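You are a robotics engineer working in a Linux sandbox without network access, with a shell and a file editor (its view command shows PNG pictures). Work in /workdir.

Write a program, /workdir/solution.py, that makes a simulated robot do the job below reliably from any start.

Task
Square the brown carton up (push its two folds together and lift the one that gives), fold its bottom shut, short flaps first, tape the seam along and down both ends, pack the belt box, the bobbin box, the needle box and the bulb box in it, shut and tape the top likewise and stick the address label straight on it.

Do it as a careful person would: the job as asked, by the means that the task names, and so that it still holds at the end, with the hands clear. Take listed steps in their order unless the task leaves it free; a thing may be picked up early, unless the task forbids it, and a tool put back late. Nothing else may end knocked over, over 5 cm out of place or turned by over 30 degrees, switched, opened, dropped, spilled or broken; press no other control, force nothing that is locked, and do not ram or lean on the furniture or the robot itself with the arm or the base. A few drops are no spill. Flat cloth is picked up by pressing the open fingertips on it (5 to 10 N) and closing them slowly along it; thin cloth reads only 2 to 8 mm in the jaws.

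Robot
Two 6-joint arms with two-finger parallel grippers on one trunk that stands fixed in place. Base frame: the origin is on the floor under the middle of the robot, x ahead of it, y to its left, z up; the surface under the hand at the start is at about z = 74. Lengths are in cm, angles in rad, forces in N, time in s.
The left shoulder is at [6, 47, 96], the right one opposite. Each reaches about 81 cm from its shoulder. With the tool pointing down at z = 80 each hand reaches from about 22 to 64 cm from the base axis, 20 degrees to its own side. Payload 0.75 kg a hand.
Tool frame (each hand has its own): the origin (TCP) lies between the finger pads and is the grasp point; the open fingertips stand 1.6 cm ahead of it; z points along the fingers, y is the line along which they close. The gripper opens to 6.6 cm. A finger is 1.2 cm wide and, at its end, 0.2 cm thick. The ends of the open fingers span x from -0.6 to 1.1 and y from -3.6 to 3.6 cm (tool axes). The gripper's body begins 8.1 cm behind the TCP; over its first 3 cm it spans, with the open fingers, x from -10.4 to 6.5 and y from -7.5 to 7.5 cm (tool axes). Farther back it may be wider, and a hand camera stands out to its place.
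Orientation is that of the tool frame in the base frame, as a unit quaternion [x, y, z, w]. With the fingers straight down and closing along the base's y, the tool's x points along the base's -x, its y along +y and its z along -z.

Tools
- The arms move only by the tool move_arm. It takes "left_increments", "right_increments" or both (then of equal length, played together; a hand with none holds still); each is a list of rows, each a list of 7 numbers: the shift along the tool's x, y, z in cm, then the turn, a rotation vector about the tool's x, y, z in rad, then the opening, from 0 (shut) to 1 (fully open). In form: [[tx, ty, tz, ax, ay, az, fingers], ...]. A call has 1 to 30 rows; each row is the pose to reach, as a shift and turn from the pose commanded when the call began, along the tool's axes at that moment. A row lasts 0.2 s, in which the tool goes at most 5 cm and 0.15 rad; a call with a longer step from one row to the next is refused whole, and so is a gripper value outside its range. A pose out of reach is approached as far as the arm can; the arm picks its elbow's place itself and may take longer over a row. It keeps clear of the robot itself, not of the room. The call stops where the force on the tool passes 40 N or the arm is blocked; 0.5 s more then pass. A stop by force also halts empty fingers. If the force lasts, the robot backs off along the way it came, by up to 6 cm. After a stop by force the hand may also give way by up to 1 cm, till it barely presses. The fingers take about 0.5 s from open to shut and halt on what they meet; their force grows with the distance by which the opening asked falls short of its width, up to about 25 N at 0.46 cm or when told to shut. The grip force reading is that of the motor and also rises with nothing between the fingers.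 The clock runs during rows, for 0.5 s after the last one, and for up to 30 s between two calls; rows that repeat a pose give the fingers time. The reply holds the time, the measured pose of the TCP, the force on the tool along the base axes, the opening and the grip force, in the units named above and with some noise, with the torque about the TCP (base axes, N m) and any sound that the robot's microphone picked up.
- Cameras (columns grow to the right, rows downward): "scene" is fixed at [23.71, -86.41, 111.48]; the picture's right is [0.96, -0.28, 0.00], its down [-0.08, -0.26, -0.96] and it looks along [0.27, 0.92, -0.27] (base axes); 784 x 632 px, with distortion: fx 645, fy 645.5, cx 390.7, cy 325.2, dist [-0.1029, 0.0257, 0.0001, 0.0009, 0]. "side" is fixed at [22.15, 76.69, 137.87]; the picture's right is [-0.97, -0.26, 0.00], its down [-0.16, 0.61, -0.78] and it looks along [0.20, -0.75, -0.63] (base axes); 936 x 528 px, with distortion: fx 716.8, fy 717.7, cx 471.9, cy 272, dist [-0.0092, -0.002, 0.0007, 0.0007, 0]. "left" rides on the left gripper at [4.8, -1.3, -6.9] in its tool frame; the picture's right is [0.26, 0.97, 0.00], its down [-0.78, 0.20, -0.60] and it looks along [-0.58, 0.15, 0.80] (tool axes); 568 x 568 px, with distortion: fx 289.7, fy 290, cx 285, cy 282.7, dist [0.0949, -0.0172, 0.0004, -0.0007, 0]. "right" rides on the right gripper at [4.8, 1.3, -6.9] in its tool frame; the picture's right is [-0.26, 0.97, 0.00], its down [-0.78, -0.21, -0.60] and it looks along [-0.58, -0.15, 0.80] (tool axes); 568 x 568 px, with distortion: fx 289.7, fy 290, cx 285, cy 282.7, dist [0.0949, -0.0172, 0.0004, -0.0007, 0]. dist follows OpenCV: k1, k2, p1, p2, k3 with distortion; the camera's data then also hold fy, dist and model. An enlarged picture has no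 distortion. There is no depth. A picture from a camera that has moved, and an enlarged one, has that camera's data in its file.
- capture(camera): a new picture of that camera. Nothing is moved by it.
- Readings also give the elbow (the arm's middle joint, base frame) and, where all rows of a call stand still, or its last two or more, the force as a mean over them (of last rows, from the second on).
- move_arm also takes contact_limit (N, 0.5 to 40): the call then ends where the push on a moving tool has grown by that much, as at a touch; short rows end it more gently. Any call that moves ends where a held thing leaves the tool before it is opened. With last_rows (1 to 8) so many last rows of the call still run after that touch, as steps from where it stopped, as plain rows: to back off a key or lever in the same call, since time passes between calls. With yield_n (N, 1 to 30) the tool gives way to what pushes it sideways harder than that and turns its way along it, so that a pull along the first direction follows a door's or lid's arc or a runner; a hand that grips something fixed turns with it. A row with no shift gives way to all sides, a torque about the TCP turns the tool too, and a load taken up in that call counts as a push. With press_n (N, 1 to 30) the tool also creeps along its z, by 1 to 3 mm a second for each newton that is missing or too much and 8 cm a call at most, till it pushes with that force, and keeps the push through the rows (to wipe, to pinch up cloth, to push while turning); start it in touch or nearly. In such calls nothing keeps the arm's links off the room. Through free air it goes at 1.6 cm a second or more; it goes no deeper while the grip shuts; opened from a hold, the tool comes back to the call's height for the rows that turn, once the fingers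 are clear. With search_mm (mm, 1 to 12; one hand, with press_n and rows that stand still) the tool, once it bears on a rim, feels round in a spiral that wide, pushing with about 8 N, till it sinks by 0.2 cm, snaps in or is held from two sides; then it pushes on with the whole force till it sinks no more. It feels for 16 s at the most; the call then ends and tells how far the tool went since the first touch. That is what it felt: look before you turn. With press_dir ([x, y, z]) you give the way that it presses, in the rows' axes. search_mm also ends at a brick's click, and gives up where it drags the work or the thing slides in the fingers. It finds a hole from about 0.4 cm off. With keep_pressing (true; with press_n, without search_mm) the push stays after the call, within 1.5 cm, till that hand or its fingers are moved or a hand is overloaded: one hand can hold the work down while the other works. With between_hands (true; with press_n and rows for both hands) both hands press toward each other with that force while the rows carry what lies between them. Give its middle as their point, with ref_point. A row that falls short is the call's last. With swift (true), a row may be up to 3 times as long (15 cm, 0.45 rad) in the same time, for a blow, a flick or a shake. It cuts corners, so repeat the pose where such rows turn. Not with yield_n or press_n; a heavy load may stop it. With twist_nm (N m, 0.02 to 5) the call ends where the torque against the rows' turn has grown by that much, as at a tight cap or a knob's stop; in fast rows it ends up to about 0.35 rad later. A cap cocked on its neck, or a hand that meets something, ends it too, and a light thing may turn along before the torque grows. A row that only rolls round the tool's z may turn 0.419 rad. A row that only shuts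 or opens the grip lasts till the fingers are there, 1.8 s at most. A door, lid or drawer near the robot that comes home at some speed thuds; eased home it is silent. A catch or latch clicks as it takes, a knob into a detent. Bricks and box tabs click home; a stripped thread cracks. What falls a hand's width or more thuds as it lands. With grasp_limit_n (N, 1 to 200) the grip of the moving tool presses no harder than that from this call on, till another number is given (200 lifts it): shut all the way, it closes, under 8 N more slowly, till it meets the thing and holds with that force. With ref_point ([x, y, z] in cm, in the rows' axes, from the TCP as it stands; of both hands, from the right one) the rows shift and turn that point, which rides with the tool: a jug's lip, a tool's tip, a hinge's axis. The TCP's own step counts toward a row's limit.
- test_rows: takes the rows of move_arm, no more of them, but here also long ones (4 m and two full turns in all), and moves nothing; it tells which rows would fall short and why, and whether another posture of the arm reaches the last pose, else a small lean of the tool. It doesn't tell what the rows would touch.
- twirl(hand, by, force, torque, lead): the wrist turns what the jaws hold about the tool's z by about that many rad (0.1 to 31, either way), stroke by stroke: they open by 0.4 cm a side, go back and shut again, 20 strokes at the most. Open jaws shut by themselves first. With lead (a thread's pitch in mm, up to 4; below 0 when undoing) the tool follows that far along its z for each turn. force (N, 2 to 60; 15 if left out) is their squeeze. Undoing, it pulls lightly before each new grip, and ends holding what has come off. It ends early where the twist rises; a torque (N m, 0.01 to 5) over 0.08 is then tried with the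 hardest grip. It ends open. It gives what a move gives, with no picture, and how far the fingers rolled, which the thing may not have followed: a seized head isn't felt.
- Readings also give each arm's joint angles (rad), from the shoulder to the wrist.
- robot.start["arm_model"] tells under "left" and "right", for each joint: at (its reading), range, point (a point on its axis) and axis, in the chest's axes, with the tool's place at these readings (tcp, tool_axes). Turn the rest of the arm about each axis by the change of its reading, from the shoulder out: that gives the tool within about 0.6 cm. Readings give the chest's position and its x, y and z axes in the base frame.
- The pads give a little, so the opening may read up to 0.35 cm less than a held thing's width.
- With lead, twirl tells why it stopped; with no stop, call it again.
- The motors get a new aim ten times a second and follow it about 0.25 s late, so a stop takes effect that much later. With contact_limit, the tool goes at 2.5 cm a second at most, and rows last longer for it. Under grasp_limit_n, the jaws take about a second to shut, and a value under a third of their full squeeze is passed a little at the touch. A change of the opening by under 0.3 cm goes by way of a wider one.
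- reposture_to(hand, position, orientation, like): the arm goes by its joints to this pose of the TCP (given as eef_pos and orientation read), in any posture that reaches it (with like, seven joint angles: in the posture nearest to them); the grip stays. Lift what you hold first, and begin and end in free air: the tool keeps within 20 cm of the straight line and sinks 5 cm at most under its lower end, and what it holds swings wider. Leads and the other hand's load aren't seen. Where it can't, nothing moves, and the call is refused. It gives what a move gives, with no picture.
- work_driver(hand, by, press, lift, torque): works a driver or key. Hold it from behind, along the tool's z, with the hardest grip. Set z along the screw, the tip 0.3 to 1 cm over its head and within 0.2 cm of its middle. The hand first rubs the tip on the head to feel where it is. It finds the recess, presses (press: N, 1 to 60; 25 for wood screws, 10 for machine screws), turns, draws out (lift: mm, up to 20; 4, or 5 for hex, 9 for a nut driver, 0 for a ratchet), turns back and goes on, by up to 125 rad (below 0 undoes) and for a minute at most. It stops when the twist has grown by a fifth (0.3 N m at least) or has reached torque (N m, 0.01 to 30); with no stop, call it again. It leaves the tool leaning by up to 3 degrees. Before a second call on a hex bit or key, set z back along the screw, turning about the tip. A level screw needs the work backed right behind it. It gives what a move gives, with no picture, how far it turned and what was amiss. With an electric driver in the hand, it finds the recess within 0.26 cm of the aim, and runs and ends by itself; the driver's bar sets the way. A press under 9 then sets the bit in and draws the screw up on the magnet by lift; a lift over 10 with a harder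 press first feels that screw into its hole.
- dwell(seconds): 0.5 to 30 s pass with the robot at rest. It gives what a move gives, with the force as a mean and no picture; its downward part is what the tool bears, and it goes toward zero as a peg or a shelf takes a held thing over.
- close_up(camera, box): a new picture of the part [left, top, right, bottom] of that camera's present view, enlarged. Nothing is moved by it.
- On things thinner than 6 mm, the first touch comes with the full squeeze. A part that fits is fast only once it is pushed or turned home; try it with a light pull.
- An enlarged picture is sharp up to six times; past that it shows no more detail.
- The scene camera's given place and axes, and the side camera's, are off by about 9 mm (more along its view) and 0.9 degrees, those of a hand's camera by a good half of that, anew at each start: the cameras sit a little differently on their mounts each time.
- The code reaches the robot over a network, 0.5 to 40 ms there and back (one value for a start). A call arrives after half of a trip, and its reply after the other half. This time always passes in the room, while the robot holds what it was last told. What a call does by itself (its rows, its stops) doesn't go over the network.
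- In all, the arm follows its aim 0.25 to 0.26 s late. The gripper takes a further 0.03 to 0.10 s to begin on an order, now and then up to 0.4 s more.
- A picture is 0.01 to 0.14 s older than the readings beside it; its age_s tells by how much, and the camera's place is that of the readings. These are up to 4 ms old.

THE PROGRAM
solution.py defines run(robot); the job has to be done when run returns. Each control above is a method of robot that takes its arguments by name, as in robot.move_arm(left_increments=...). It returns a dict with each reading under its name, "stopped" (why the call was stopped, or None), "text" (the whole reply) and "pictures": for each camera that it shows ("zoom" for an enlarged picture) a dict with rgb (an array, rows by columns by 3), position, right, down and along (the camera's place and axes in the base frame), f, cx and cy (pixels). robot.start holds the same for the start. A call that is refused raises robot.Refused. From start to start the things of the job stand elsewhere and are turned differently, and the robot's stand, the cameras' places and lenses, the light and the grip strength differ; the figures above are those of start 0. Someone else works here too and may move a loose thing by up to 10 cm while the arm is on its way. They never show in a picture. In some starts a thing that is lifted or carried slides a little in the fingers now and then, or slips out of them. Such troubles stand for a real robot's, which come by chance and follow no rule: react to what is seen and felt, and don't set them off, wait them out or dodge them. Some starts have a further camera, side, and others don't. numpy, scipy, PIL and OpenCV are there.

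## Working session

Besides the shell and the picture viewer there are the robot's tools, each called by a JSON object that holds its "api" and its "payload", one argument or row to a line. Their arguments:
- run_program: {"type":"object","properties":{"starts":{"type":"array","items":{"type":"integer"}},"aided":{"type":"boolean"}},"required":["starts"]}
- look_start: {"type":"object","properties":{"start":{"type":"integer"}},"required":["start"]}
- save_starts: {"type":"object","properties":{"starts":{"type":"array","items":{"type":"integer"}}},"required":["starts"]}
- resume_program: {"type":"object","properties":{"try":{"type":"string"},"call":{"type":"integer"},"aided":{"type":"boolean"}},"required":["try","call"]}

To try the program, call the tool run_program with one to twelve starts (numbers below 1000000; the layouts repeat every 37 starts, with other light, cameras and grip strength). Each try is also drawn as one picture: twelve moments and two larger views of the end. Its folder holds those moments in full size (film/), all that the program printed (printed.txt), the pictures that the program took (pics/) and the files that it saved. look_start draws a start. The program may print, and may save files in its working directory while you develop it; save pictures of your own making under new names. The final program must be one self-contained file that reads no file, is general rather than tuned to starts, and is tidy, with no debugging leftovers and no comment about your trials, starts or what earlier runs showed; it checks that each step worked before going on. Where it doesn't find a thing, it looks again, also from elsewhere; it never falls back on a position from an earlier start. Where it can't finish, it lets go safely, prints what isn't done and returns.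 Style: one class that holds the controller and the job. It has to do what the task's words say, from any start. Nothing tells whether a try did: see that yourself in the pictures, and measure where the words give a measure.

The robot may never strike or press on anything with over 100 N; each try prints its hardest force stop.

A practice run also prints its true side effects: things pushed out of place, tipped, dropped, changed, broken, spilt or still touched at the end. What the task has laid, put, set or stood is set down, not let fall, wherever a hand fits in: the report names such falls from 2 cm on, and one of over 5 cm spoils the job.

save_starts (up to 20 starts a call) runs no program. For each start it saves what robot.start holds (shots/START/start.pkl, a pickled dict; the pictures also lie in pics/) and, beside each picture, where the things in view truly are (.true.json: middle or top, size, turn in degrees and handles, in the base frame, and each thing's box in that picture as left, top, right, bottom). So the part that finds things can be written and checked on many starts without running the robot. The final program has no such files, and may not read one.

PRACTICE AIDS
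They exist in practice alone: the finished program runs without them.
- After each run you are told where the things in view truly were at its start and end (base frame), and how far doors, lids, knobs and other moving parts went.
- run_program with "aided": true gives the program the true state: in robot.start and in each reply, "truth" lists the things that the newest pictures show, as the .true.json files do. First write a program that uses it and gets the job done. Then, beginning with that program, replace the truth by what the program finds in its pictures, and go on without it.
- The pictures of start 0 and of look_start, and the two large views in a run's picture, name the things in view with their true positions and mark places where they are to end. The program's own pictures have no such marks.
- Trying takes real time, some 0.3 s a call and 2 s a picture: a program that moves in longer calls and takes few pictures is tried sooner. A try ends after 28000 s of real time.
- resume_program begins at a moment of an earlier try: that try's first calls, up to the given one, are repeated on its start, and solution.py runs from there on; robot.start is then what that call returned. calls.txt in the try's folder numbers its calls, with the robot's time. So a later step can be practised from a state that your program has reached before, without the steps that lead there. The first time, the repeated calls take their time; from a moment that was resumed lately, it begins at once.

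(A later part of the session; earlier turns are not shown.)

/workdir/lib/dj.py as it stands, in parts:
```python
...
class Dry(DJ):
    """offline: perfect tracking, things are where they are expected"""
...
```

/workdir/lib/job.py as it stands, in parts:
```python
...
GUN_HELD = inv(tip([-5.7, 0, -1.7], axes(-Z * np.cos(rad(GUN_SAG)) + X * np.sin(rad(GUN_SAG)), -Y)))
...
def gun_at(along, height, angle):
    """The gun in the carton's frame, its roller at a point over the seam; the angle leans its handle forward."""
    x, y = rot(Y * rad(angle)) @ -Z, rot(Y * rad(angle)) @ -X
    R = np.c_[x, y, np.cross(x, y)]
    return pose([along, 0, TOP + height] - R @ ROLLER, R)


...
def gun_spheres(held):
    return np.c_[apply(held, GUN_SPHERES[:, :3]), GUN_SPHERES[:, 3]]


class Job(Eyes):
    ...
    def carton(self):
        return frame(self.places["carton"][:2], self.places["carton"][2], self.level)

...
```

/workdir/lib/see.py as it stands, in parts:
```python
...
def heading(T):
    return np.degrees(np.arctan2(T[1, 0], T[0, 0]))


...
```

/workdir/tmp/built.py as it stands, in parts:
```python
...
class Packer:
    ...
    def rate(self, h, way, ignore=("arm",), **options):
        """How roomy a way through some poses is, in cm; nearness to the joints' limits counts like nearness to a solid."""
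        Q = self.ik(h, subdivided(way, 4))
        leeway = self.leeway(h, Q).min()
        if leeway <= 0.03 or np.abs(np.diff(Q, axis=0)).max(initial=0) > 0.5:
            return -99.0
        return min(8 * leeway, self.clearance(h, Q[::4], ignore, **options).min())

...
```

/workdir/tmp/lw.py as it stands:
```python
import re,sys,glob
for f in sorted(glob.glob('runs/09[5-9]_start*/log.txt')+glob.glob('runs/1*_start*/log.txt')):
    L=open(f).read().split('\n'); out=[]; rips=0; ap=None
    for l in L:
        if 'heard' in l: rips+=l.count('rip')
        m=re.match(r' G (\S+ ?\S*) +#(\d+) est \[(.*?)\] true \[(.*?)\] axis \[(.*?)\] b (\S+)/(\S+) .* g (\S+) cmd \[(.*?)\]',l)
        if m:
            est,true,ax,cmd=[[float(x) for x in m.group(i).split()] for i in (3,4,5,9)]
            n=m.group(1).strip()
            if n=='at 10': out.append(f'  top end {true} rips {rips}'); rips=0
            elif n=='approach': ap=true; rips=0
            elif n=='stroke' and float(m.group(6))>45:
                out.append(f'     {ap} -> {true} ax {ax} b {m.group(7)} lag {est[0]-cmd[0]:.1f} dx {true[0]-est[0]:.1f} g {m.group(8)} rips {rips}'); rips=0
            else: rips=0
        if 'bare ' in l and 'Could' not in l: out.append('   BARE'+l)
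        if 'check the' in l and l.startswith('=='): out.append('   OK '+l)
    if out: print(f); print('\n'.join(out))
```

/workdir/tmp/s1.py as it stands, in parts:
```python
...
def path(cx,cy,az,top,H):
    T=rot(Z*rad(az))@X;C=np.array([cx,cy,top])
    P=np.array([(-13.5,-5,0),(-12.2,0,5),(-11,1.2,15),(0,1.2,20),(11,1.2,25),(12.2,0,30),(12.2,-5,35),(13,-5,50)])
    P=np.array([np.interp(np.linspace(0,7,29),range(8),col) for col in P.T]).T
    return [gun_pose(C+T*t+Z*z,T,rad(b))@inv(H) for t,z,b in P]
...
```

```bash
cd /workdir && python tmp/lw.py | sed -n '/099_start20/,/100_start20/p' | cut -c1-150 | head -90; cat dev_solution.py; for s in 20 23 27; do grep "^== \(9\|10\|27\|28\) " runs/100_start$s/log.txt | head -4; done
```

```text
runs/099_start20/log.txt
  top end [10.6, 1.4, 1.5] rips 3
     [14.8, 0.8, -1.4] -> [12.5, 1.7, -6.8] ax [6.0, -3.0] b 51 lag 1.1 dx 2.2 g 2.27 rips 0
     [15.7, 0.8, -2.0] -> [12.5, 1.0, -6.7] ax [8.0, -3.0] b 51 lag 1.3 dx 2.1 g 2.24 rips 0
     [16.0, 0.2, -2.0] -> [12.5, 0.2, -6.5] ax [9.0, -4.0] b 51 lag 1.2 dx 2.2 g 2.24 rips 0
     [15.8, 3.1, -1.9] -> [12.6, 3.1, -6.4] ax [9.0, -4.0] b 50 lag 1.1 dx 2.2 g 2.24 rips 0
     [15.8, 1.6, -2.0] -> [12.6, 1.9, -7.0] ax [11.0, -4.0] b 51 lag 1.1 dx 2.3 g 2.24 rips 0
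   BARE   bare left 0.0 [-1.3  1.3]
  top end [13.2, 0.9, -0.2] rips 3
     [15.1, -0.1, -1.0] -> [12.6, 0.8, -7.0] ax [8.0, -3.0] b 51 lag 0.8 dx 2.6 g 2.3 rips 0
     [16.4, -0.5, -2.1] -> [12.5, -0.3, -7.0] ax [8.0, -3.0] b 51 lag 0.9 dx 2.5 g 2.27 rips 0
     [16.3, -1.3, -2.2] -> [12.6, -0.8, -6.9] ax [9.0, -3.0] b 51 lag 0.9 dx 2.6 g 2.27 rips 1
runs/099_start21/log.txt
  top end [12.6, 1.4, -0.2] rips 3
     [14.0, 0.7, -0.3] -> [12.3, 0.7, -5.7] ax [3.0, 1.0] b 53 lag 2.0 dx 1.1 g 2.24 rips 1
     [14.8, -0.5, -1.3] -> [12.4, -0.4, -6.3] ax [3.0, 1.0] b 53 lag 1.8 dx 1.4 g 2.27 rips 2
   OK == 13 check the bottom's tape #338
  top end [12.3, 1.3, 0.2] rips 3
     [14.7, 0.9, -1.2] -> [12.5, 1.6, -6.5] ax [5.0, 3.0] b 52 lag 1.3 dx 2.0 g 2.09 rips 0
     [15.7, 0.1, -1.8] -> [12.5, 0.4, -6.2] ax [6.0, 2.0] b 51 lag 1.4 dx 2.0 g 2.09 rips 1
   OK == 27 check the top's tape #633
runs/099_start22/log.txt
  top end [9.6, 1.0, 1.5] rips 3
     [14.5, 0.6, -1.4] -> [12.4, 1.5, -6.5] ax [6.0, -3.0] b 50 lag 1.3 dx 1.8 g 2.29 rips 1
     [15.3, 0.7, -2.1] -> [12.3, 0.6, -7.0] ax [7.0, -3.0] b 51 lag 1.5 dx 1.6 g 2.29 rips 1
   OK == 13 check the bottom's tape #337
  top end [12.5, 2.1, 0.2] rips 3
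     [13.8, 1.0, -1.3] -> [12.6, 1.9, -7.2] ax [9.0, -2.0] b 49 lag 1.4 dx 2.0 g 2.32 rips 1
     [15.7, 0.7, -2.4] -> [12.7, 1.0, -6.9] ax [10.0, -2.0] b 49 lag 1.6 dx 2.0 g 2.32 rips 0
   OK == 27 check the top's tape #650
runs/099_start23/log.txt
  top end [-5.8, 5.4, 1.6] rips 0
     [11.0, 5.5, 1.6] -> [-1.2, 9.5, 1.5] ax [24.0, 18.0] b 77 lag -0.3 dx -10.3 g 2.69 rips 0
     [5.8, 9.3, 1.7] -> [8.5, 15.3, -1.4] ax [41.0, 24.0] b 55 lag 0.2 dx -1.0 g 1.85 rips 0
     [11.7, 14.3, 2.2] -> [8.3, 14.7, -1.2] ax [41.0, 24.0] b 54 lag -0.1 dx -0.8 g 1.85 rips 0
     [12.0, 17.2, 2.2] -> [8.8, 17.2, -1.7] ax [40.0, 24.0] b 53 lag 0.2 dx -0.8 g 1.85 rips 0
     [11.8, 15.3, 2.3] -> [8.1, 15.8, -1.8] ax [40.0, 23.0] b 55 lag -0.1 dx -1.1 g 1.85 rips 0
   BARE   bare left 0.0 [-1.3  1.3]
  top end [10.7, 0.5, 1.5] rips 3
     [15.7, -0.1, -1.9] -> [12.8, 0.1, -6.9] ax [8.0, -3.0] b 52 lag 1.1 dx 2.4 g 2.32 rips 0
     [16.0, -0.6, -2.1] -> [12.9, -0.9, -6.4] ax [8.0, -4.0] b 52 lag 1.4 dx 2.3 g 2.3 rips 0
     [16.2, -1.5, -2.4] -> [12.9, -1.7, -6.2] ax [8.0, -4.0] b 52 lag 1.5 dx 2.3 g 2.3 rips 1
   BARE   bare left 0.0 [1.3]
  top end [9.9, 1.3, 1.5] rips 3
     [15.6, 1.0, -1.8] -> [12.9, 1.9, -6.4] ax [10.0, -2.0] b 52 lag 0.9 dx 2.7 g 2.3 rips 1
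     [16.4, 1.3, -2.2] -> [13.0, 1.1, -6.5] ax [9.0, -1.0] b 52 lag 1.2 dx 2.6 g 2.27 rips 0
   BARE   bare left 0.0 [1.3]
  top end [10.6, 1.0, 1.5] rips 3
     [15.7, 0.1, -1.9] -> [12.8, -0.9, -6.4] ax [4.0, -3.0] b 53 lag 1.2 dx 2.3 g 2.32 rips 0
     [16.0, -1.5, -1.7] -> [12.9, -1.1, -6.1] ax [7.0, -5.0] b 52 lag 1.2 dx 2.5 g 2.32 rips 0
     [15.9, -2.4, -1.7] -> [12.9, -2.2, -6.4] ax [5.0, -5.0] b 53 lag 1.3 dx 2.5 g 2.32 rips 0
     [15.9, 0.1, -2.6] -> [12.8, 0.3, -7.1] ax [5.0, -5.0] b 53 lag 1.2 dx 2.2 g 2.3 rips 0
     [16.0, -1.1, -1.8] -> [12.9, -1.1, -6.4] ax [5.0, -5.0] b 53 lag 1.3 dx 2.3 g 2.3 rips 0
   BARE   bare left 0.0 [1.3]
runs/099_start24/log.txt
  top end [12.3, 1.2, -0.0] rips 4
     [13.7, 0.6, -0.8] -> [12.5, 0.6, -6.4] ax [1.0, 0.0] b 51 lag 1.9 dx 1.3 g 2.29 rips 2
     [15.1, -0.5, -2.0] -> [12.4, -0.4, -6.4] ax [1.0, 0.0] b 51 lag 1.9 dx 1.2 g 2.29 rips 1
   OK == 13 check the bottom's tape #352
  top end [12.2, 0.7, -0.1] rips 4
     [13.7, 0.0, -0.4] -> [12.4, 0.4, -6.4] ax [5.0, 0.0] b 53 lag 2.0 dx 1.2 g 2.29 rips 3
     [15.2, -0.9, -1.8] -> [12.5, -0.8, -5.9] ax [6.0, 0.0] b 52 lag 1.9 dx 1.4 g 2.31 rips 2
   OK == 27 check the top's tape #644
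runs/099_start25/log.txt
  top end [11.9, 1.1, 0.7] rips 4
     [14.3, 0.6, -0.0] -> [12.5, 0.9, -6.0] ax [3.0, 0.0] b 53 lag 1.6 dx 1.6 g 2.29 rips 1
     [15.3, 0.0, -1.5] -> [12.5, -0.0, -6.4] ax [4.0, 0.0] b 52 lag 1.4 dx 1.8 g 2.29 rips 0
   OK == 13 check the bottom's tape #368
  top end [11.6, 0.8, 0.7] rips 4
     [14.2, 0.3, -0.1] -> [12.4, 0.8, -6.1] ax [2.0, 1.0] b 54 lag 1.7 dx 1.5 g 2.29 rips 3
     [15.3, -0.9, -1.6] -> [12.4, -0.6, -5.9] ax [2.0, 0.0] b 53 lag 1.7 dx 1.6 g 2.3 rips 3
   OK == 27 check the top's tape #675
runs/100_start20/log.txt
import sys; sys.path.insert(0,'/workdir/lib')
from dj import *
def run(robot):
    c=DJ(robot);c.guns=1;c.watch=1;c.loud=True;c.shoot='all';c.patience=3;c.quiet=True
    c.drive()
== 9 take the tape gun #259
== 10 hold the bottom shut #272
== 9 take the tape gun #408
== 10 hold the bottom shut #416
== 9 take the tape gun #249
== 10 hold the bottom shut #258
== 9 take the tape gun #434
== 10 hold the bottom shut #443
== 9 take the tape gun #270
== 10 hold the bottom shut #282
== 9 take the tape gun #421
== 10 hold the bottom shut #432
```

```bash
cd /workdir && grep -h " G \|   gun \|heard\|no rips\|bare\|again" runs/099_start20/log.txt | sed -n 1,34p | cut -c1-170; echo; grep -h " G \|   gun \|heard\|no rips\|bare\|again" runs/099_start22/log.txt | sed -n 1,22p | cut -c1-170
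```

```text
   gun [ 0.5 -0.  -0.4  0.3  0.5 -0.8] [[117, 138], [14, 17]]
 G approach #265 est [-15.   -0.2  -5. ] true [-15.2  -0.3  -5. ] axis [ 1. -1.] b -20/-20 K [-0.   0.1] 0 g 2.16 cmd [-15.  -0.  -5.]
   ! 267 ['heard: rip']
 G stroke   #268 est [-10.4  -0.3   2. ] true [-12.    0.1   1.1] axis [-1.  0.] b -22/-18 K [-0.   0.1] 0 g 2.24 cmd [-9.8 -0.4  1. ]
   gun [ 0.6 -0.   0.   0.9  0.7 -3. ] [[109, 145], [2, 7]]
 G approach #275 est [-10.7   0.    2.4] true [-11.2  -0.4   2.7] axis [ 1. -2.] b 0/1 K [-0.   0.1] 0 g 2.21 cmd [-10.5   0.    2.4]
   ! 277 ['heard: rip, rip, rip']
 G stroke   #278 est [-2.6  0.3  0.9] true [-1.5  1.   1.4] axis [2. 2.] b 6/3 K [-0.   0.1] 0 g 2.18 cmd [-2.4  1.4 -0.8]
   ! 283 ['heard: rip, rip, rip']
 G at 10    #284 est [11.  -0.2  0.9] true [10.6  1.4  1.5] axis [-1.  2.] b 15/16 K [ 0.3 -0.2] -2 g 2.18 cmd [11.6  1.3 -1.4]
 G approach #291 est [13.6 -0.4 -0.5] true [14.8  0.8 -1.4] axis [-1. -1.] b 57/53 K [ 0.3 -0.2] -2 g 2.18 cmd [13.8 -0.4 -0.4]
 G stroke   #294 est [10.3 -0.2 -4.9] true [12.5  1.7 -6.8] axis [ 6. -3.] b 59/51 K [ 0.3 -0.2] -2 g 2.27 cmd [ 9.2 -0.  -4.9]
   again 0 (12.549999999999999, -0.4, 57, -6.5)
 G approach #298 est [13.7 -1.4 -0.4] true [15.7  0.8 -2. ] axis [ 5. -3.] b 57/50 K [ 0.3 -0.2] -2 g 2.24 cmd [13.8 -1.4 -0.4]
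 G stroke   #301 est [10.4 -1.2 -4.9] true [12.5  1.  -6.7] axis [ 8. -3.] b 59/51 K [ 0.3 -0.2] -2 g 2.24 cmd [ 9.1 -1.  -4.9]
   no rips at -1 (12.549999999999999, -0.4, 57, -6.5)
 G approach #307 est [13.9 -2.2 -0.4] true [16.   0.2 -2. ] axis [ 7. -4.] b 57/49 K [ 0.3 -0.2] -2 g 2.24 cmd [13.8 -2.2 -0.4]
 G stroke   #310 est [10.3 -2.  -4.7] true [12.5  0.2 -6.5] axis [ 9. -4.] b 58/51 K [ 0.3 -0.2] -2 g 2.24 cmd [ 9.1 -1.8 -4.9]
   no rips at -1.8 (12.549999999999999, -0.4, 57, -6.5)
 G approach #315 est [13.7  0.7 -0.2] true [15.8  3.1 -1.9] axis [ 7. -4.] b 57/50 K [ 0.3 -0.2] -2 g 2.21 cmd [13.8  0.5 -0.4]
 G stroke   #318 est [10.4  0.8 -4.7] true [12.6  3.1 -6.4] axis [ 9. -4.] b 58/50 K [ 0.3 -0.2] -2 g 2.24 cmd [ 9.3  0.9 -4.9]
   no rips at 0.9 (12.549999999999999, -0.4, 57, -6.5)
 G approach #323 est [13.8 -1.  -0.3] true [15.8  1.6 -2. ] axis [ 8. -4.] b 57/50 K [ 0.3 -0.2] -2 g 2.21 cmd [13.8 -1.  -0.4]
 G stroke   #326 est [10.3 -0.7 -5.1] true [12.6  1.9 -7. ] axis [11. -4.] b 59/51 K [ 0.3 -0.2] -2 g 2.24 cmd [ 9.2 -0.6 -4.9]
   ! 328 ['heard: snap']
 G cut      #329 est [17.6  0.2 -5.3] true [19.7  3.8 -5.2] axis [5. 5.] b 23/18 K [ 0.3 -0.2] -2 g 2.21 cmd [18.  0. -5.]
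   bare left 0.0 [-1.3  1.3]
Could not check the bottom's tape: a stretch of the seam is bare.
   gun [ 0.4 -0.  -0.4  0.2 -0.5 -0.6] [[111, 127], [15, 18]]
 G approach #395 est [-15.   -0.2  -4.9] true [-14.9  -0.2  -4.9] axis [ 2. -0.] b -20/-20 K [-0.3  0.4] 1 g 2.18 cmd [-15.   0.  -5.]
   ! 397 ['heard: rip']
 G stroke   #398 est [-10.6  -0.2   1.9] true [-12.2  -0.    0.9] axis [1. 0.] b -22/-17 K [-0.3  0.4] 1 g 2.3 cmd [-9.8 -0.3  1. ]
   gun [ 0.5 -0.   0.   0.8 -0.9 -2.7] [[108, 142], [2, 7]]
 G approach #406 est [-10.5  -0.1   2.3] true [-10.1  -0.3   2.5] axis [ 2. -1.] b -0/-1 K [-0.3  0.4] 1 g 2.18 cmd [-10.5  -0.    2.4]

   gun [ 0.5 -0.  -0.3  0.1 -2.6 -1.8] [[121, 145], [17, 19]]
 G approach #269 est [-15.3  -0.1  -5. ] true [-15.2   0.2  -5. ] axis [0. 1.] b -20/-20 K [0.6 0.7] -1 g 2.17 cmd [-15.   0.  -5.]
   ! 271 ['heard: rip, rip']
 G stroke   #272 est [-10.8  -0.2   1.6] true [-12.6   0.3   0.6] axis [-1.  1.] b -21/-16 K [0.6 0.7] -1 g 2.32 cmd [-9.8 -0.4  1. ]
   gun [ 0.6 -0.   0.   0.4 -1.5 -2.9] [[102, 131], [0, 0]]
 G approach #279 est [-10.7   0.    2.4] true [-10.8  -0.2   2.5] axis [ 1. -1.] b 0/0 K [0.6 0.7] -1 g 2.2 cmd [-10.5  -0.    2.4]
   ! 281 ['heard: rip, rip, rip']
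 G stroke   #282 est [-2.7  0.2  1.2] true [-1.9  0.9  1.4] axis [1. 2.] b 6/4 K [0.6 0.7] -1 g 2.17 cmd [-2.4  1.4 -0.8]
   ! 287 ['heard: rip, rip, rip']
 G at 10    #288 est [10.7 -0.5  1.1] true [9.6 1.  1.5] axis [-1.  2.] b 16/18 K [1.1 0.6] -3 g 2.2 cmd [11.6  1.3 -1.3]
 G approach #295 est [13.7 -0.5 -0.3] true [14.5  0.6 -1.4] axis [-1. -1.] b 57/52 K [1.1 0.6] -3 g 2.2 cmd [13.7 -0.4 -0.4]
   ! 297 ['heard: rip']
 G stroke   #298 est [10.6 -0.3 -4.5] true [12.4  1.5 -6.5] axis [ 6. -3.] b 58/50 K [1.1 0.6] -3 g 2.29 cmd [ 9.3 -0.1 -4.9]
   again 0 (12.549999999999999, -0.4, 57, -6.5)
 G approach #303 est [13.7 -1.4 -0.4] true [15.3  0.7 -2.1] axis [ 5. -3.] b 57/50 K [1.1 0.6] -3 g 2.29 cmd [13.8 -1.4 -0.4]
   ! 305 ['heard: rip']
 G stroke   #306 est [10.7 -1.2 -5.2] true [12.3  0.6 -7. ] axis [ 7. -3.] b 58/51 K [1.1 0.6] -3 g 2.29 cmd [ 9.2 -1.1 -4.9]
   ! 309 ['heard: snap']
 G cut      #310 est [18.6  0.4  0.7] true [20.3  2.8  0.8] axis [1. 3.] b 16/10 K [1.1 0.6] -3 g 2.26 cmd [19.  0.  1.]
   gun [ 0.5 -0.  -0.3 -0.2 -3.9 -1.7] [[108, 132], [15, 18]]
 G approach #582 est [-14.9  -0.1  -5. ] true [-15.    0.3  -5.2] axis [1. 1.] b -21/-20 K [0.6 0.6] -0 g 2.17 cmd [-15.  -0.  -5.]
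   ! 584 ['heard: rip, snap, rip']
```

```bash
cd /workdir && cp lib/job.py lib/job_v7.py && cat > tmp/b1.py <<'E'
import sys; sys.path.insert(0,'/workdir/lib')
from dj import *
for run,n in (('100_start27',282),('100_start27',432),('100_start26',None),('100_start28',None),('100_start29',None)):
    import subprocess
    ns=[n] if n else [int(l.split('#')[1]) for l in open(f'runs/{run}/log.txt') if l.startswith(('== 10 ','== 28 '))]
    for n in ns:
        c=Dry(f'runs/{run}/s{n}.pkl');K=c.carton()
        print(run,n,K[:3,3],round(heading(K)))
        for h in (0.5,-2,-4,-5.5):
            o=[]
            for b in (85,80,77,74,71,68,65,62,57):
                T=K@gun_at(12.55,h,b)@inv(GUN_HELD)
                o.append(round(c.rate(RIGHT,[T,T],('arm','carton','gun'),opening=.3,load=gun_spheres(GUN_HELD)),1))
            print('  ',h,o)
E
python tmp/b1.py; grep "^== 28" runs/100_start27/log.txt
```

```text
100_start27 282 [ 38.1 -10.4  86.6] 141
   0.5 [np.float64(0.9), np.float64(1.5), np.float64(1.9), np.float64(2.2), np.float64(2.5), np.float64(2.7), np.float64(2.8), np.float64(3.0), np.float64(3.3)]
   -2 [np.float64(0.6), np.float64(1.3), np.float64(1.7), np.float64(2.0), np.float64(2.4), np.float64(2.8), np.float64(3.0), np.float64(3.2), np.float64(3.6)]
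   -4 [np.float64(0.3), np.float64(1.0), np.float64(1.4), np.float64(1.8), np.float64(2.2), np.float64(2.6), np.float64(3.0), np.float64(3.4), np.float64(3.7)]
   -5.5 [-99.0, np.float64(0.8), np.float64(1.3), np.float64(1.7), np.float64(2.1), np.float64(2.5), np.float64(2.9), np.float64(3.3), np.float64(3.9)]
100_start27 432 [ 38.1 -10.3  86.6] 140
   0.5 [np.float64(0.7), np.float64(1.3), np.float64(1.7), np.float64(2.1), np.float64(2.4), np.float64(2.6), np.float64(2.8), np.float64(2.9), np.float64(3.2)]
   -2 [np.float64(0.4), np.float64(1.1), np.float64(1.5), np.float64(1.9), np.float64(2.3), np.float64(2.7), np.float64(2.9), np.float64(3.1), np.float64(3.5)]
   -4 [-99.0, np.float64(0.9), np.float64(1.3), np.float64(1.7), np.float64(2.1), np.float64(2.5), np.float64(2.9), np.float64(3.3), np.float64(3.7)]
   -5.5 [-99.0, np.float64(0.7), np.float64(1.1), np.float64(1.5), np.float64(2.0), np.float64(2.4), np.float64(2.8), np.float64(3.2), np.float64(3.8)]
100_start26 276 [ 37.4 -10.2  86.6] 145
   0.5 [np.float64(2.0), np.float64(2.5), np.float64(2.8), np.float64(3.0), np.float64(3.2), np.float64(3.4), np.float64(3.5), np.float64(3.7), np.float64(4.0)]
   -2 [np.float64(1.6), np.float64(2.2), np.float64(2.6), np.float64(2.9), np.float64(3.3), np.float64(3.5), np.float64(3.7), np.float64(3.9), np.float64(4.3)]
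   -4 [np.float64(1.3), np.float64(2.0), np.float64(2.3), np.float64(2.7), np.float64(3.1), np.float64(3.5), np.float64(3.8), np.float64(4.1), np.float64(4.5)]
   -5.5 [np.float64(0.8), np.float64(1.8), np.float64(2.1), np.float64(2.5), np.float64(2.9), np.float64(3.3), np.float64(3.7), np.float64(4.1), np.float64(4.6)]
100_start26 617 [ 39.1 -10.5  79.3] 149
   0.5 [np.float64(-0.5), np.float64(1.7), np.float64(3.0), np.float64(3.4), np.float64(3.8), np.float64(4.2), np.float64(4.6), np.float64(4.9), np.float64(5.5)]
   -2 [np.float64(-3.0), np.float64(-0.8), np.float64(0.5), np.float64(1.9), np.float64(2.6), np.float64(3.1), np.float64(3.6), np.float64(4.1), np.float64(4.9)]
   -4 [np.float64(-5.0), np.float64(-2.8), np.float64(-1.5), np.float64(-0.1), np.float64(0.8), np.float64(1.3), np.float64(1.8), np.float64(2.4), np.float64(3.2)]
   -5.5 [np.float64(-6.5), np.float64(-4.3), np.float64(-3.0), np.float64(-1.6), np.float64(-0.5), np.float64(0.0), np.float64(0.6), np.float64(1.1), np.float64(2.0)]
100_start28 356 [ 37.9 -10.3  86.6] 144
   0.5 [np.float64(2.0), np.float64(2.5), np.float64(2.7), np.float64(2.8), np.float64(3.0), np.float64(3.2), np.float64(3.3), np.float64(3.5), np.float64(3.8)]
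   -2 [np.float64(1.6), np.float64(2.2), np.float64(2.6), np.float64(2.9), np.float64(3.1), np.float64(3.3), np.float64(3.5), np.float64(3.7), np.float64(4.1)]
   -4 [np.float64(1.3), np.float64(1.9), np.float64(2.3), np.float64(2.7), np.float64(3.1), np.float64(3.4), np.float64(3.6), np.float64(3.9), np.float64(4.3)]
   -5.5 [np.float64(0.8), np.float64(1.7), np.float64(2.1), np.float64(2.5), np.float64(2.9), np.float64(3.3), np.float64(3.7), np.float64(4.0), np.float64(4.4)]
100_start28 675 [ 37.9 -11.   79.3] 141
   0.5 [-99.0, np.float64(0.8), np.float64(1.3), np.float64(1.7), np.float64(2.1), np.float64(2.5), np.float64(2.9), np.float64(3.3), np.float64(4.0)]
   -2 [-99.0, np.float64(-0.8), np.float64(0.5), np.float64(1.4), np.float64(1.8), np.float64(2.2), np.float64(2.7), np.float64(3.1), np.float64(3.8)]
   -4 [-99.0, -99.0, np.float64(-1.5), np.float64(-0.1), np.float64(1.1), np.float64(1.6), np.float64(2.1), np.float64(2.6), np.float64(3.4)]
   -5.5 [-99.0, -99.0, np.float64(-3.0), np.float64(-1.6), np.float64(-0.3), np.float64(0.4), np.float64(0.9), np.float64(1.4), np.float64(2.3)]
100_start28 788 [ 37.9 -11.   79.3] 140
   0.5 [-99.0, np.float64(0.8), np.float64(1.2), np.float64(1.6), np.float64(2.0), np.float64(2.5), np.float64(2.9), np.float64(3.3), np.float64(4.0)]
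   -2 [-99.0, np.float64(-0.8), np.float64(0.5), np.float64(1.3), np.float64(1.7), np.float64(2.2), np.float64(2.6), np.float64(3.0), np.float64(3.7)]
   -4 [-99.0, -99.0, np.float64(-1.5), np.float64(-0.1), np.float64(1.1), np.float64(1.7), np.float64(2.2), np.float64(2.7), np.float64(3.5)]
   -5.5 [-99.0, -99.0, -99.0, np.float64(-1.6), np.float64(-0.3), np.float64(0.5), np.float64(1.0), np.float64(1.5), np.float64(2.4)]
100_start29 284 [ 37.7 -10.5  86.6] 144
   0.5 [np.float64(1.8), np.float64(2.4), np.float64(2.7), np.float64(2.9), np.float64(3.1), np.float64(3.3), np.float64(3.4), np.float64(3.6), np.float64(3.9)]
   -2 [np.float64(1.5), np.float64(2.1), np.float64(2.4), np.float64(2.8), np.float64(3.1), np.float64(3.4), np.float64(3.6), np.float64(3.8), np.float64(4.2)]
   -4 [np.float64(1.2), np.float64(1.8), np.float64(2.2), np.float64(2.6), np.float64(2.9), np.float64(3.3), np.float64(3.7), np.float64(4.0), np.float64(4.4)]
   -5.5 [np.float64(0.8), np.float64(1.6), np.float64(2.0), np.float64(2.4), np.float64(2.8), np.float64(3.2), np.float64(3.5), np.float64(3.9), np.float64(4.5)]
== 28 hold the top shut #789
== 28 hold the top shut #892
== 28 hold the top shut #1002
```

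```bash
cd /workdir && grep -h " G \|   gun \|heard\|no rips\|bare\|again" runs/099_start23/log.txt | sed -n 1,12p | cut -c1-170; echo; grep -h "   gun \[" runs/099_start2*/log.txt | paste - - | cut -c1-170;  echo; grep -h " G approach.* b -\?[0-9]/" runs/100_start2*/log.txt | cut -c1-130 | head -20
```

```text
   gun [ 0.9  0.  -0.1  0.5 -4.  -0.8] [[123, 140], [17, 21]]
 G approach #271 est [-14.7   0.3  -5.1] true [-14.9   0.8  -5.1] axis [0. 1.] b -20/-20 K [ 0.4 -0.2] 1 g 2.18 cmd [-15.   0.  -5.]
 G stroke   #274 est [-10.6   0.1   1.7] true [-12.3   1.    0.8] axis [-0.  2.] b -22/-17 K [ 0.4 -0.2] 1 g 2.3 cmd [-9.8 -0.4  1. ]
   no rips at 0 (-12.549999999999999, -5, -20, 2)
 G approach #279 est [-14.9   0.9  -5. ] true [-16.3   1.4  -5.7] axis [1. 0.] b -20/-16 K [ 0.4 -0.2] 1 g 2.24 cmd [-15.    0.9  -5. ]
 G stroke   #282 est [-10.8   0.9   0.9] true [-12.8   1.5  -0.2] axis [-0.  1.] b -22/-16 K [ 0.4 -0.2] 1 g 2.32 cmd [-9.9  0.5  1. ]
   no rips at 0.9 (-12.549999999999999, -5, -20, 2)
 G approach #288 est [-14.9  -1.1  -5. ] true [-16.5  -0.6  -5.9] axis [1. 0.] b -20/-15 K [ 0.4 -0.2] 1 g 2.24 cmd [-15.   -0.9  -5. ]
   ! 290 ['heard: rip']
 G stroke   #291 est [-10.9  -1.1   1. ] true [-12.8  -0.5  -0.2] axis [0. 1.] b -22/-16 K [ 0.4 -0.2] 1 g 2.32 cmd [-9.8 -1.3  1. ]
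   gun [-0.4  0.  -0.6 -2.6  1.4 -0.8] [[81, 112], [0, 0]]
   ! 296 ['heard: rip']

   gun [ 0.5 -0.  -0.4  0.3  0.5 -0.8] [[117, 138], [14, 17]]	   gun [ 0.6 -0.   0.   0.9  0.7 -3. ] [[109, 145], [2, 7]]
   gun [ 0.4 -0.  -0.4  0.2 -0.5 -0.6] [[111, 127], [15, 18]]	   gun [ 0.5 -0.   0.   0.8 -0.9 -2.7] [[108, 142], [2, 7]]
   gun [ 0.  -0.  -0.5 -0.6  0.7 -0.2] [[108, 125], [12, 16]]	   gun [ 0.   0.  -0.   0.8  0.6 -0.9] [[166, 196], [8, 11]]
   gun [ 0.7 -0.  -0.7  1.4  6.  -0.1] [[217, 259], [10, 17]]	   gun [ 0.8 -0.  -0.4  0.3  6.9 -3.2] [[114, 139], [3, 7]]
   gun [ 0.5 -0.  -0.3  0.1 -2.6 -1.8] [[121, 145], [17, 19]]	   gun [ 0.6 -0.   0.   0.4 -1.5 -2.9] [[102, 131], [0, 0]]
   gun [ 0.5 -0.  -0.3 -0.2 -3.9 -1.7] [[108, 132], [15, 18]]	   gun [ 0.6 -0.   0.   1.  -2.1 -3.1] [[114, 138], [2, 9]]
   gun [ 0.9  0.  -0.1  0.5 -4.  -0.8] [[123, 140], [17, 21]]	   gun [-0.4  0.  -0.6 -2.6  1.4 -0.8] [[81, 112], [0, 0]]
   gun [ 0.7  0.  -0.1  0.7 -3.4 -0.7] [[144, 170], [17, 19]]	   gun [ 0.7 -0.   0.2  0.  -2.6 -2. ] [[110, 134], [0, 0]]
   gun [ 0.4  0.  -0.2  0.  -0.8 -0.5] [[109, 124], [16, 20]]	   gun [ 0.6  0.   0.2  0.1 -1.8 -1.6] [[117, 142], [0, 0]]
   gun [ 0.5  0.  -0.1  0.5 -3.3 -0.9] [[134, 155], [18, 19]]	   gun [ 0.8 -0.   0.6 -0.4 -2.7 -1.6] [[89, 110], [0, 0]]
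   gun [ 0.8 -0.  -0.8 -0.   0.3 -1.4] [[114, 134], [16, 17]]	   gun [ 0.9 -0.  -0.5  1.1 -1.  -1.5] [[260, 323], [0, 0]]
   gun [ 0.3 -0.  -0.5  1.6  6.7 -0.5] [[225, 259], [11, 15]]	   gun [ 0.4  0.  -0.1 -0.1  6.  -1.3] [[102, 136], [0, 0]]
   gun [ 0.6  0.  -0.3  0.5 -2.6 -0.5] [[144, 164], [17, 19]]	   gun [ 0.6  0.   0.1 -0.2 -2.8 -1.1] [[110, 136], [0, 0]]
   gun [ 0.6  0.  -0.3  0.5 -2.5 -0.6] [[118, 136], [16, 19]]	   gun [ 0.5  0.   0.1  0.1 -2.4 -0.5] [[106, 141], [0, 0]]

 G approach #294 est [-9.9 -0.1  2.6] true [-10.5  -0.3   2.4] axis [ 0. -1.] b -0/3 K [0.1 0.2] 0 g 2.21 cmd [-9.9 -0.   2.7]
 G approach #447 est [-9.9 -0.8  2.7] true [-10.5  -0.9   2.1] axis [ 0. -1.] b 0/3 K [-0.2  0.4] 1 g 2.18 cmd [-9.9 -0.9  2.7]
 G approach #573 est [-9.7 -0.2  2.8] true [-10.5  -0.8   2.5] axis [-1. -1.] b -0/4 K [-0.1  0.4] -0 g 2.21 cmd [-9.9 -0.   2.7]
 G approach #947 est [-9.9 -0.1  2.9] true [-10.   -0.7   2.6] axis [ 0. -2.] b 0/3 K [-0.6  0.1] -0 g 2.21 cmd [-9.9 -0.   2.7]
 G approach #1087 est [-9.9 -0.   2.7] true [-9.3 -0.7  2.5] axis [-0. -2.] b 0/2 K [-0.9  0.2] -1 g 2.18 cmd [-9.9  0.   2.7]
 G approach #293 est [-9.8 -0.7  3. ] true [-9.8  0.7  2.8] axis [-0.  3.] b -0/1 K [ 0.8 -0.7] -0 g 2.18 cmd [-9.9 -0.9  2.7]
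 G approach #303 est [-9.7 -1.6  2.7] true [-9.1  0.5  2.8] axis [-0.  5.] b -0/-1 K [ 0.8 -0.7] -0 g 2.16 cmd [-9.9 -1.8  2.7]
 G approach #311 est [-9.8 -0.2  2.7] true [-9.   1.6  2.8] axis [-1.  3.] b -0/-1 K [ 0.8 -0.7] -0 g 2.18 cmd [-9.9  0.   2.7]
 G approach #319 est [-9.8 -2.6  2.6] true [-8.3 -0.9  2.9] axis [-1.  3.] b -0/-3 K [ 0.8 -0.7] -0 g 2.21 cmd [-9.9 -2.6  2.7]
 G approach #464 est [-9.8 -0.   2.7] true [-9.4 -0.   2.5] axis [1. 0.] b 0/1 K [ 0.2 -0.2] 1 g 2.18 cmd [-9.9 -0.   2.7]
 G approach #835 est [-9.9  0.1  2.7] true [-9.4  0.1  2.5] axis [-0.  1.] b -0/1 K [0.  0.1] -0 g 2.18 cmd [-9.9  0.   2.7]
 G approach #958 est [-10.   -0.1   2.8] true [-9.8  0.6  2.5] axis [2. 1.] b -0/2 K [ 0.3 -0.2] 2 g 2.18 cmd [-9.9  0.   2.7]
 G approach #965 est [-9.9 -1.   2.8] true [-9.2  0.4  2.7] axis [2. 3.] b 0/0 K [ 0.3 -0.2] 2 g 2.18 cmd [-9.9 -0.9  2.7]
 G approach #972 est [-9.9  0.9  2.8] true [-9.   1.6  2.7] axis [2. 1.] b -0/-0 K [ 0.3 -0.2] 2 g 2.16 cmd [-9.9  0.9  2.7]
 G approach #979 est [-10.   -1.7   2.6] true [-9.3 -1.   2.5] axis [2. 1.] b 0/0 K [ 0.3 -0.2] 2 g 2.18 cmd [-9.9 -1.7  2.7]
 G approach #1130 est [-9.7 -0.   2.6] true [-9.2  0.1  2.5] axis [ 2. -1.] b -0/1 K [ 0.3 -0.2] 2 g 2.18 cmd [-9.9 -0.   2.7]
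 G approach #297 est [-10.   -0.1   2.5] true [-9.7 -0.2  2.2] axis [ 1. -1.] b 0/1 K [-0.  -0.6] 0 g 2.18 cmd [-9.9 -0.   2.7]
 G approach #638 est [-9.8  0.   2.7] true [-9.7  0.   2.4] axis [ 1. -1.] b -0/0 K [ 0.  -0.8] -0 g 2.18 cmd [-9.9  0.   2.7]
 G approach #304 est [-10.1   0.    2.7] true [-9.9 -0.4  2.3] axis [-0. -1.] b 0/1 K [0.3 0.2] -1 g 2.17 cmd [-9.9  0.   2.7]
 G approach #450 est [-9.6 -0.   2.8] true [-10.1  -0.1   2.4] axis [-2.  1.] b -1/1 K [0.  0.3] -0 g 2.09 cmd [-9.9 -0.   2.7]
```

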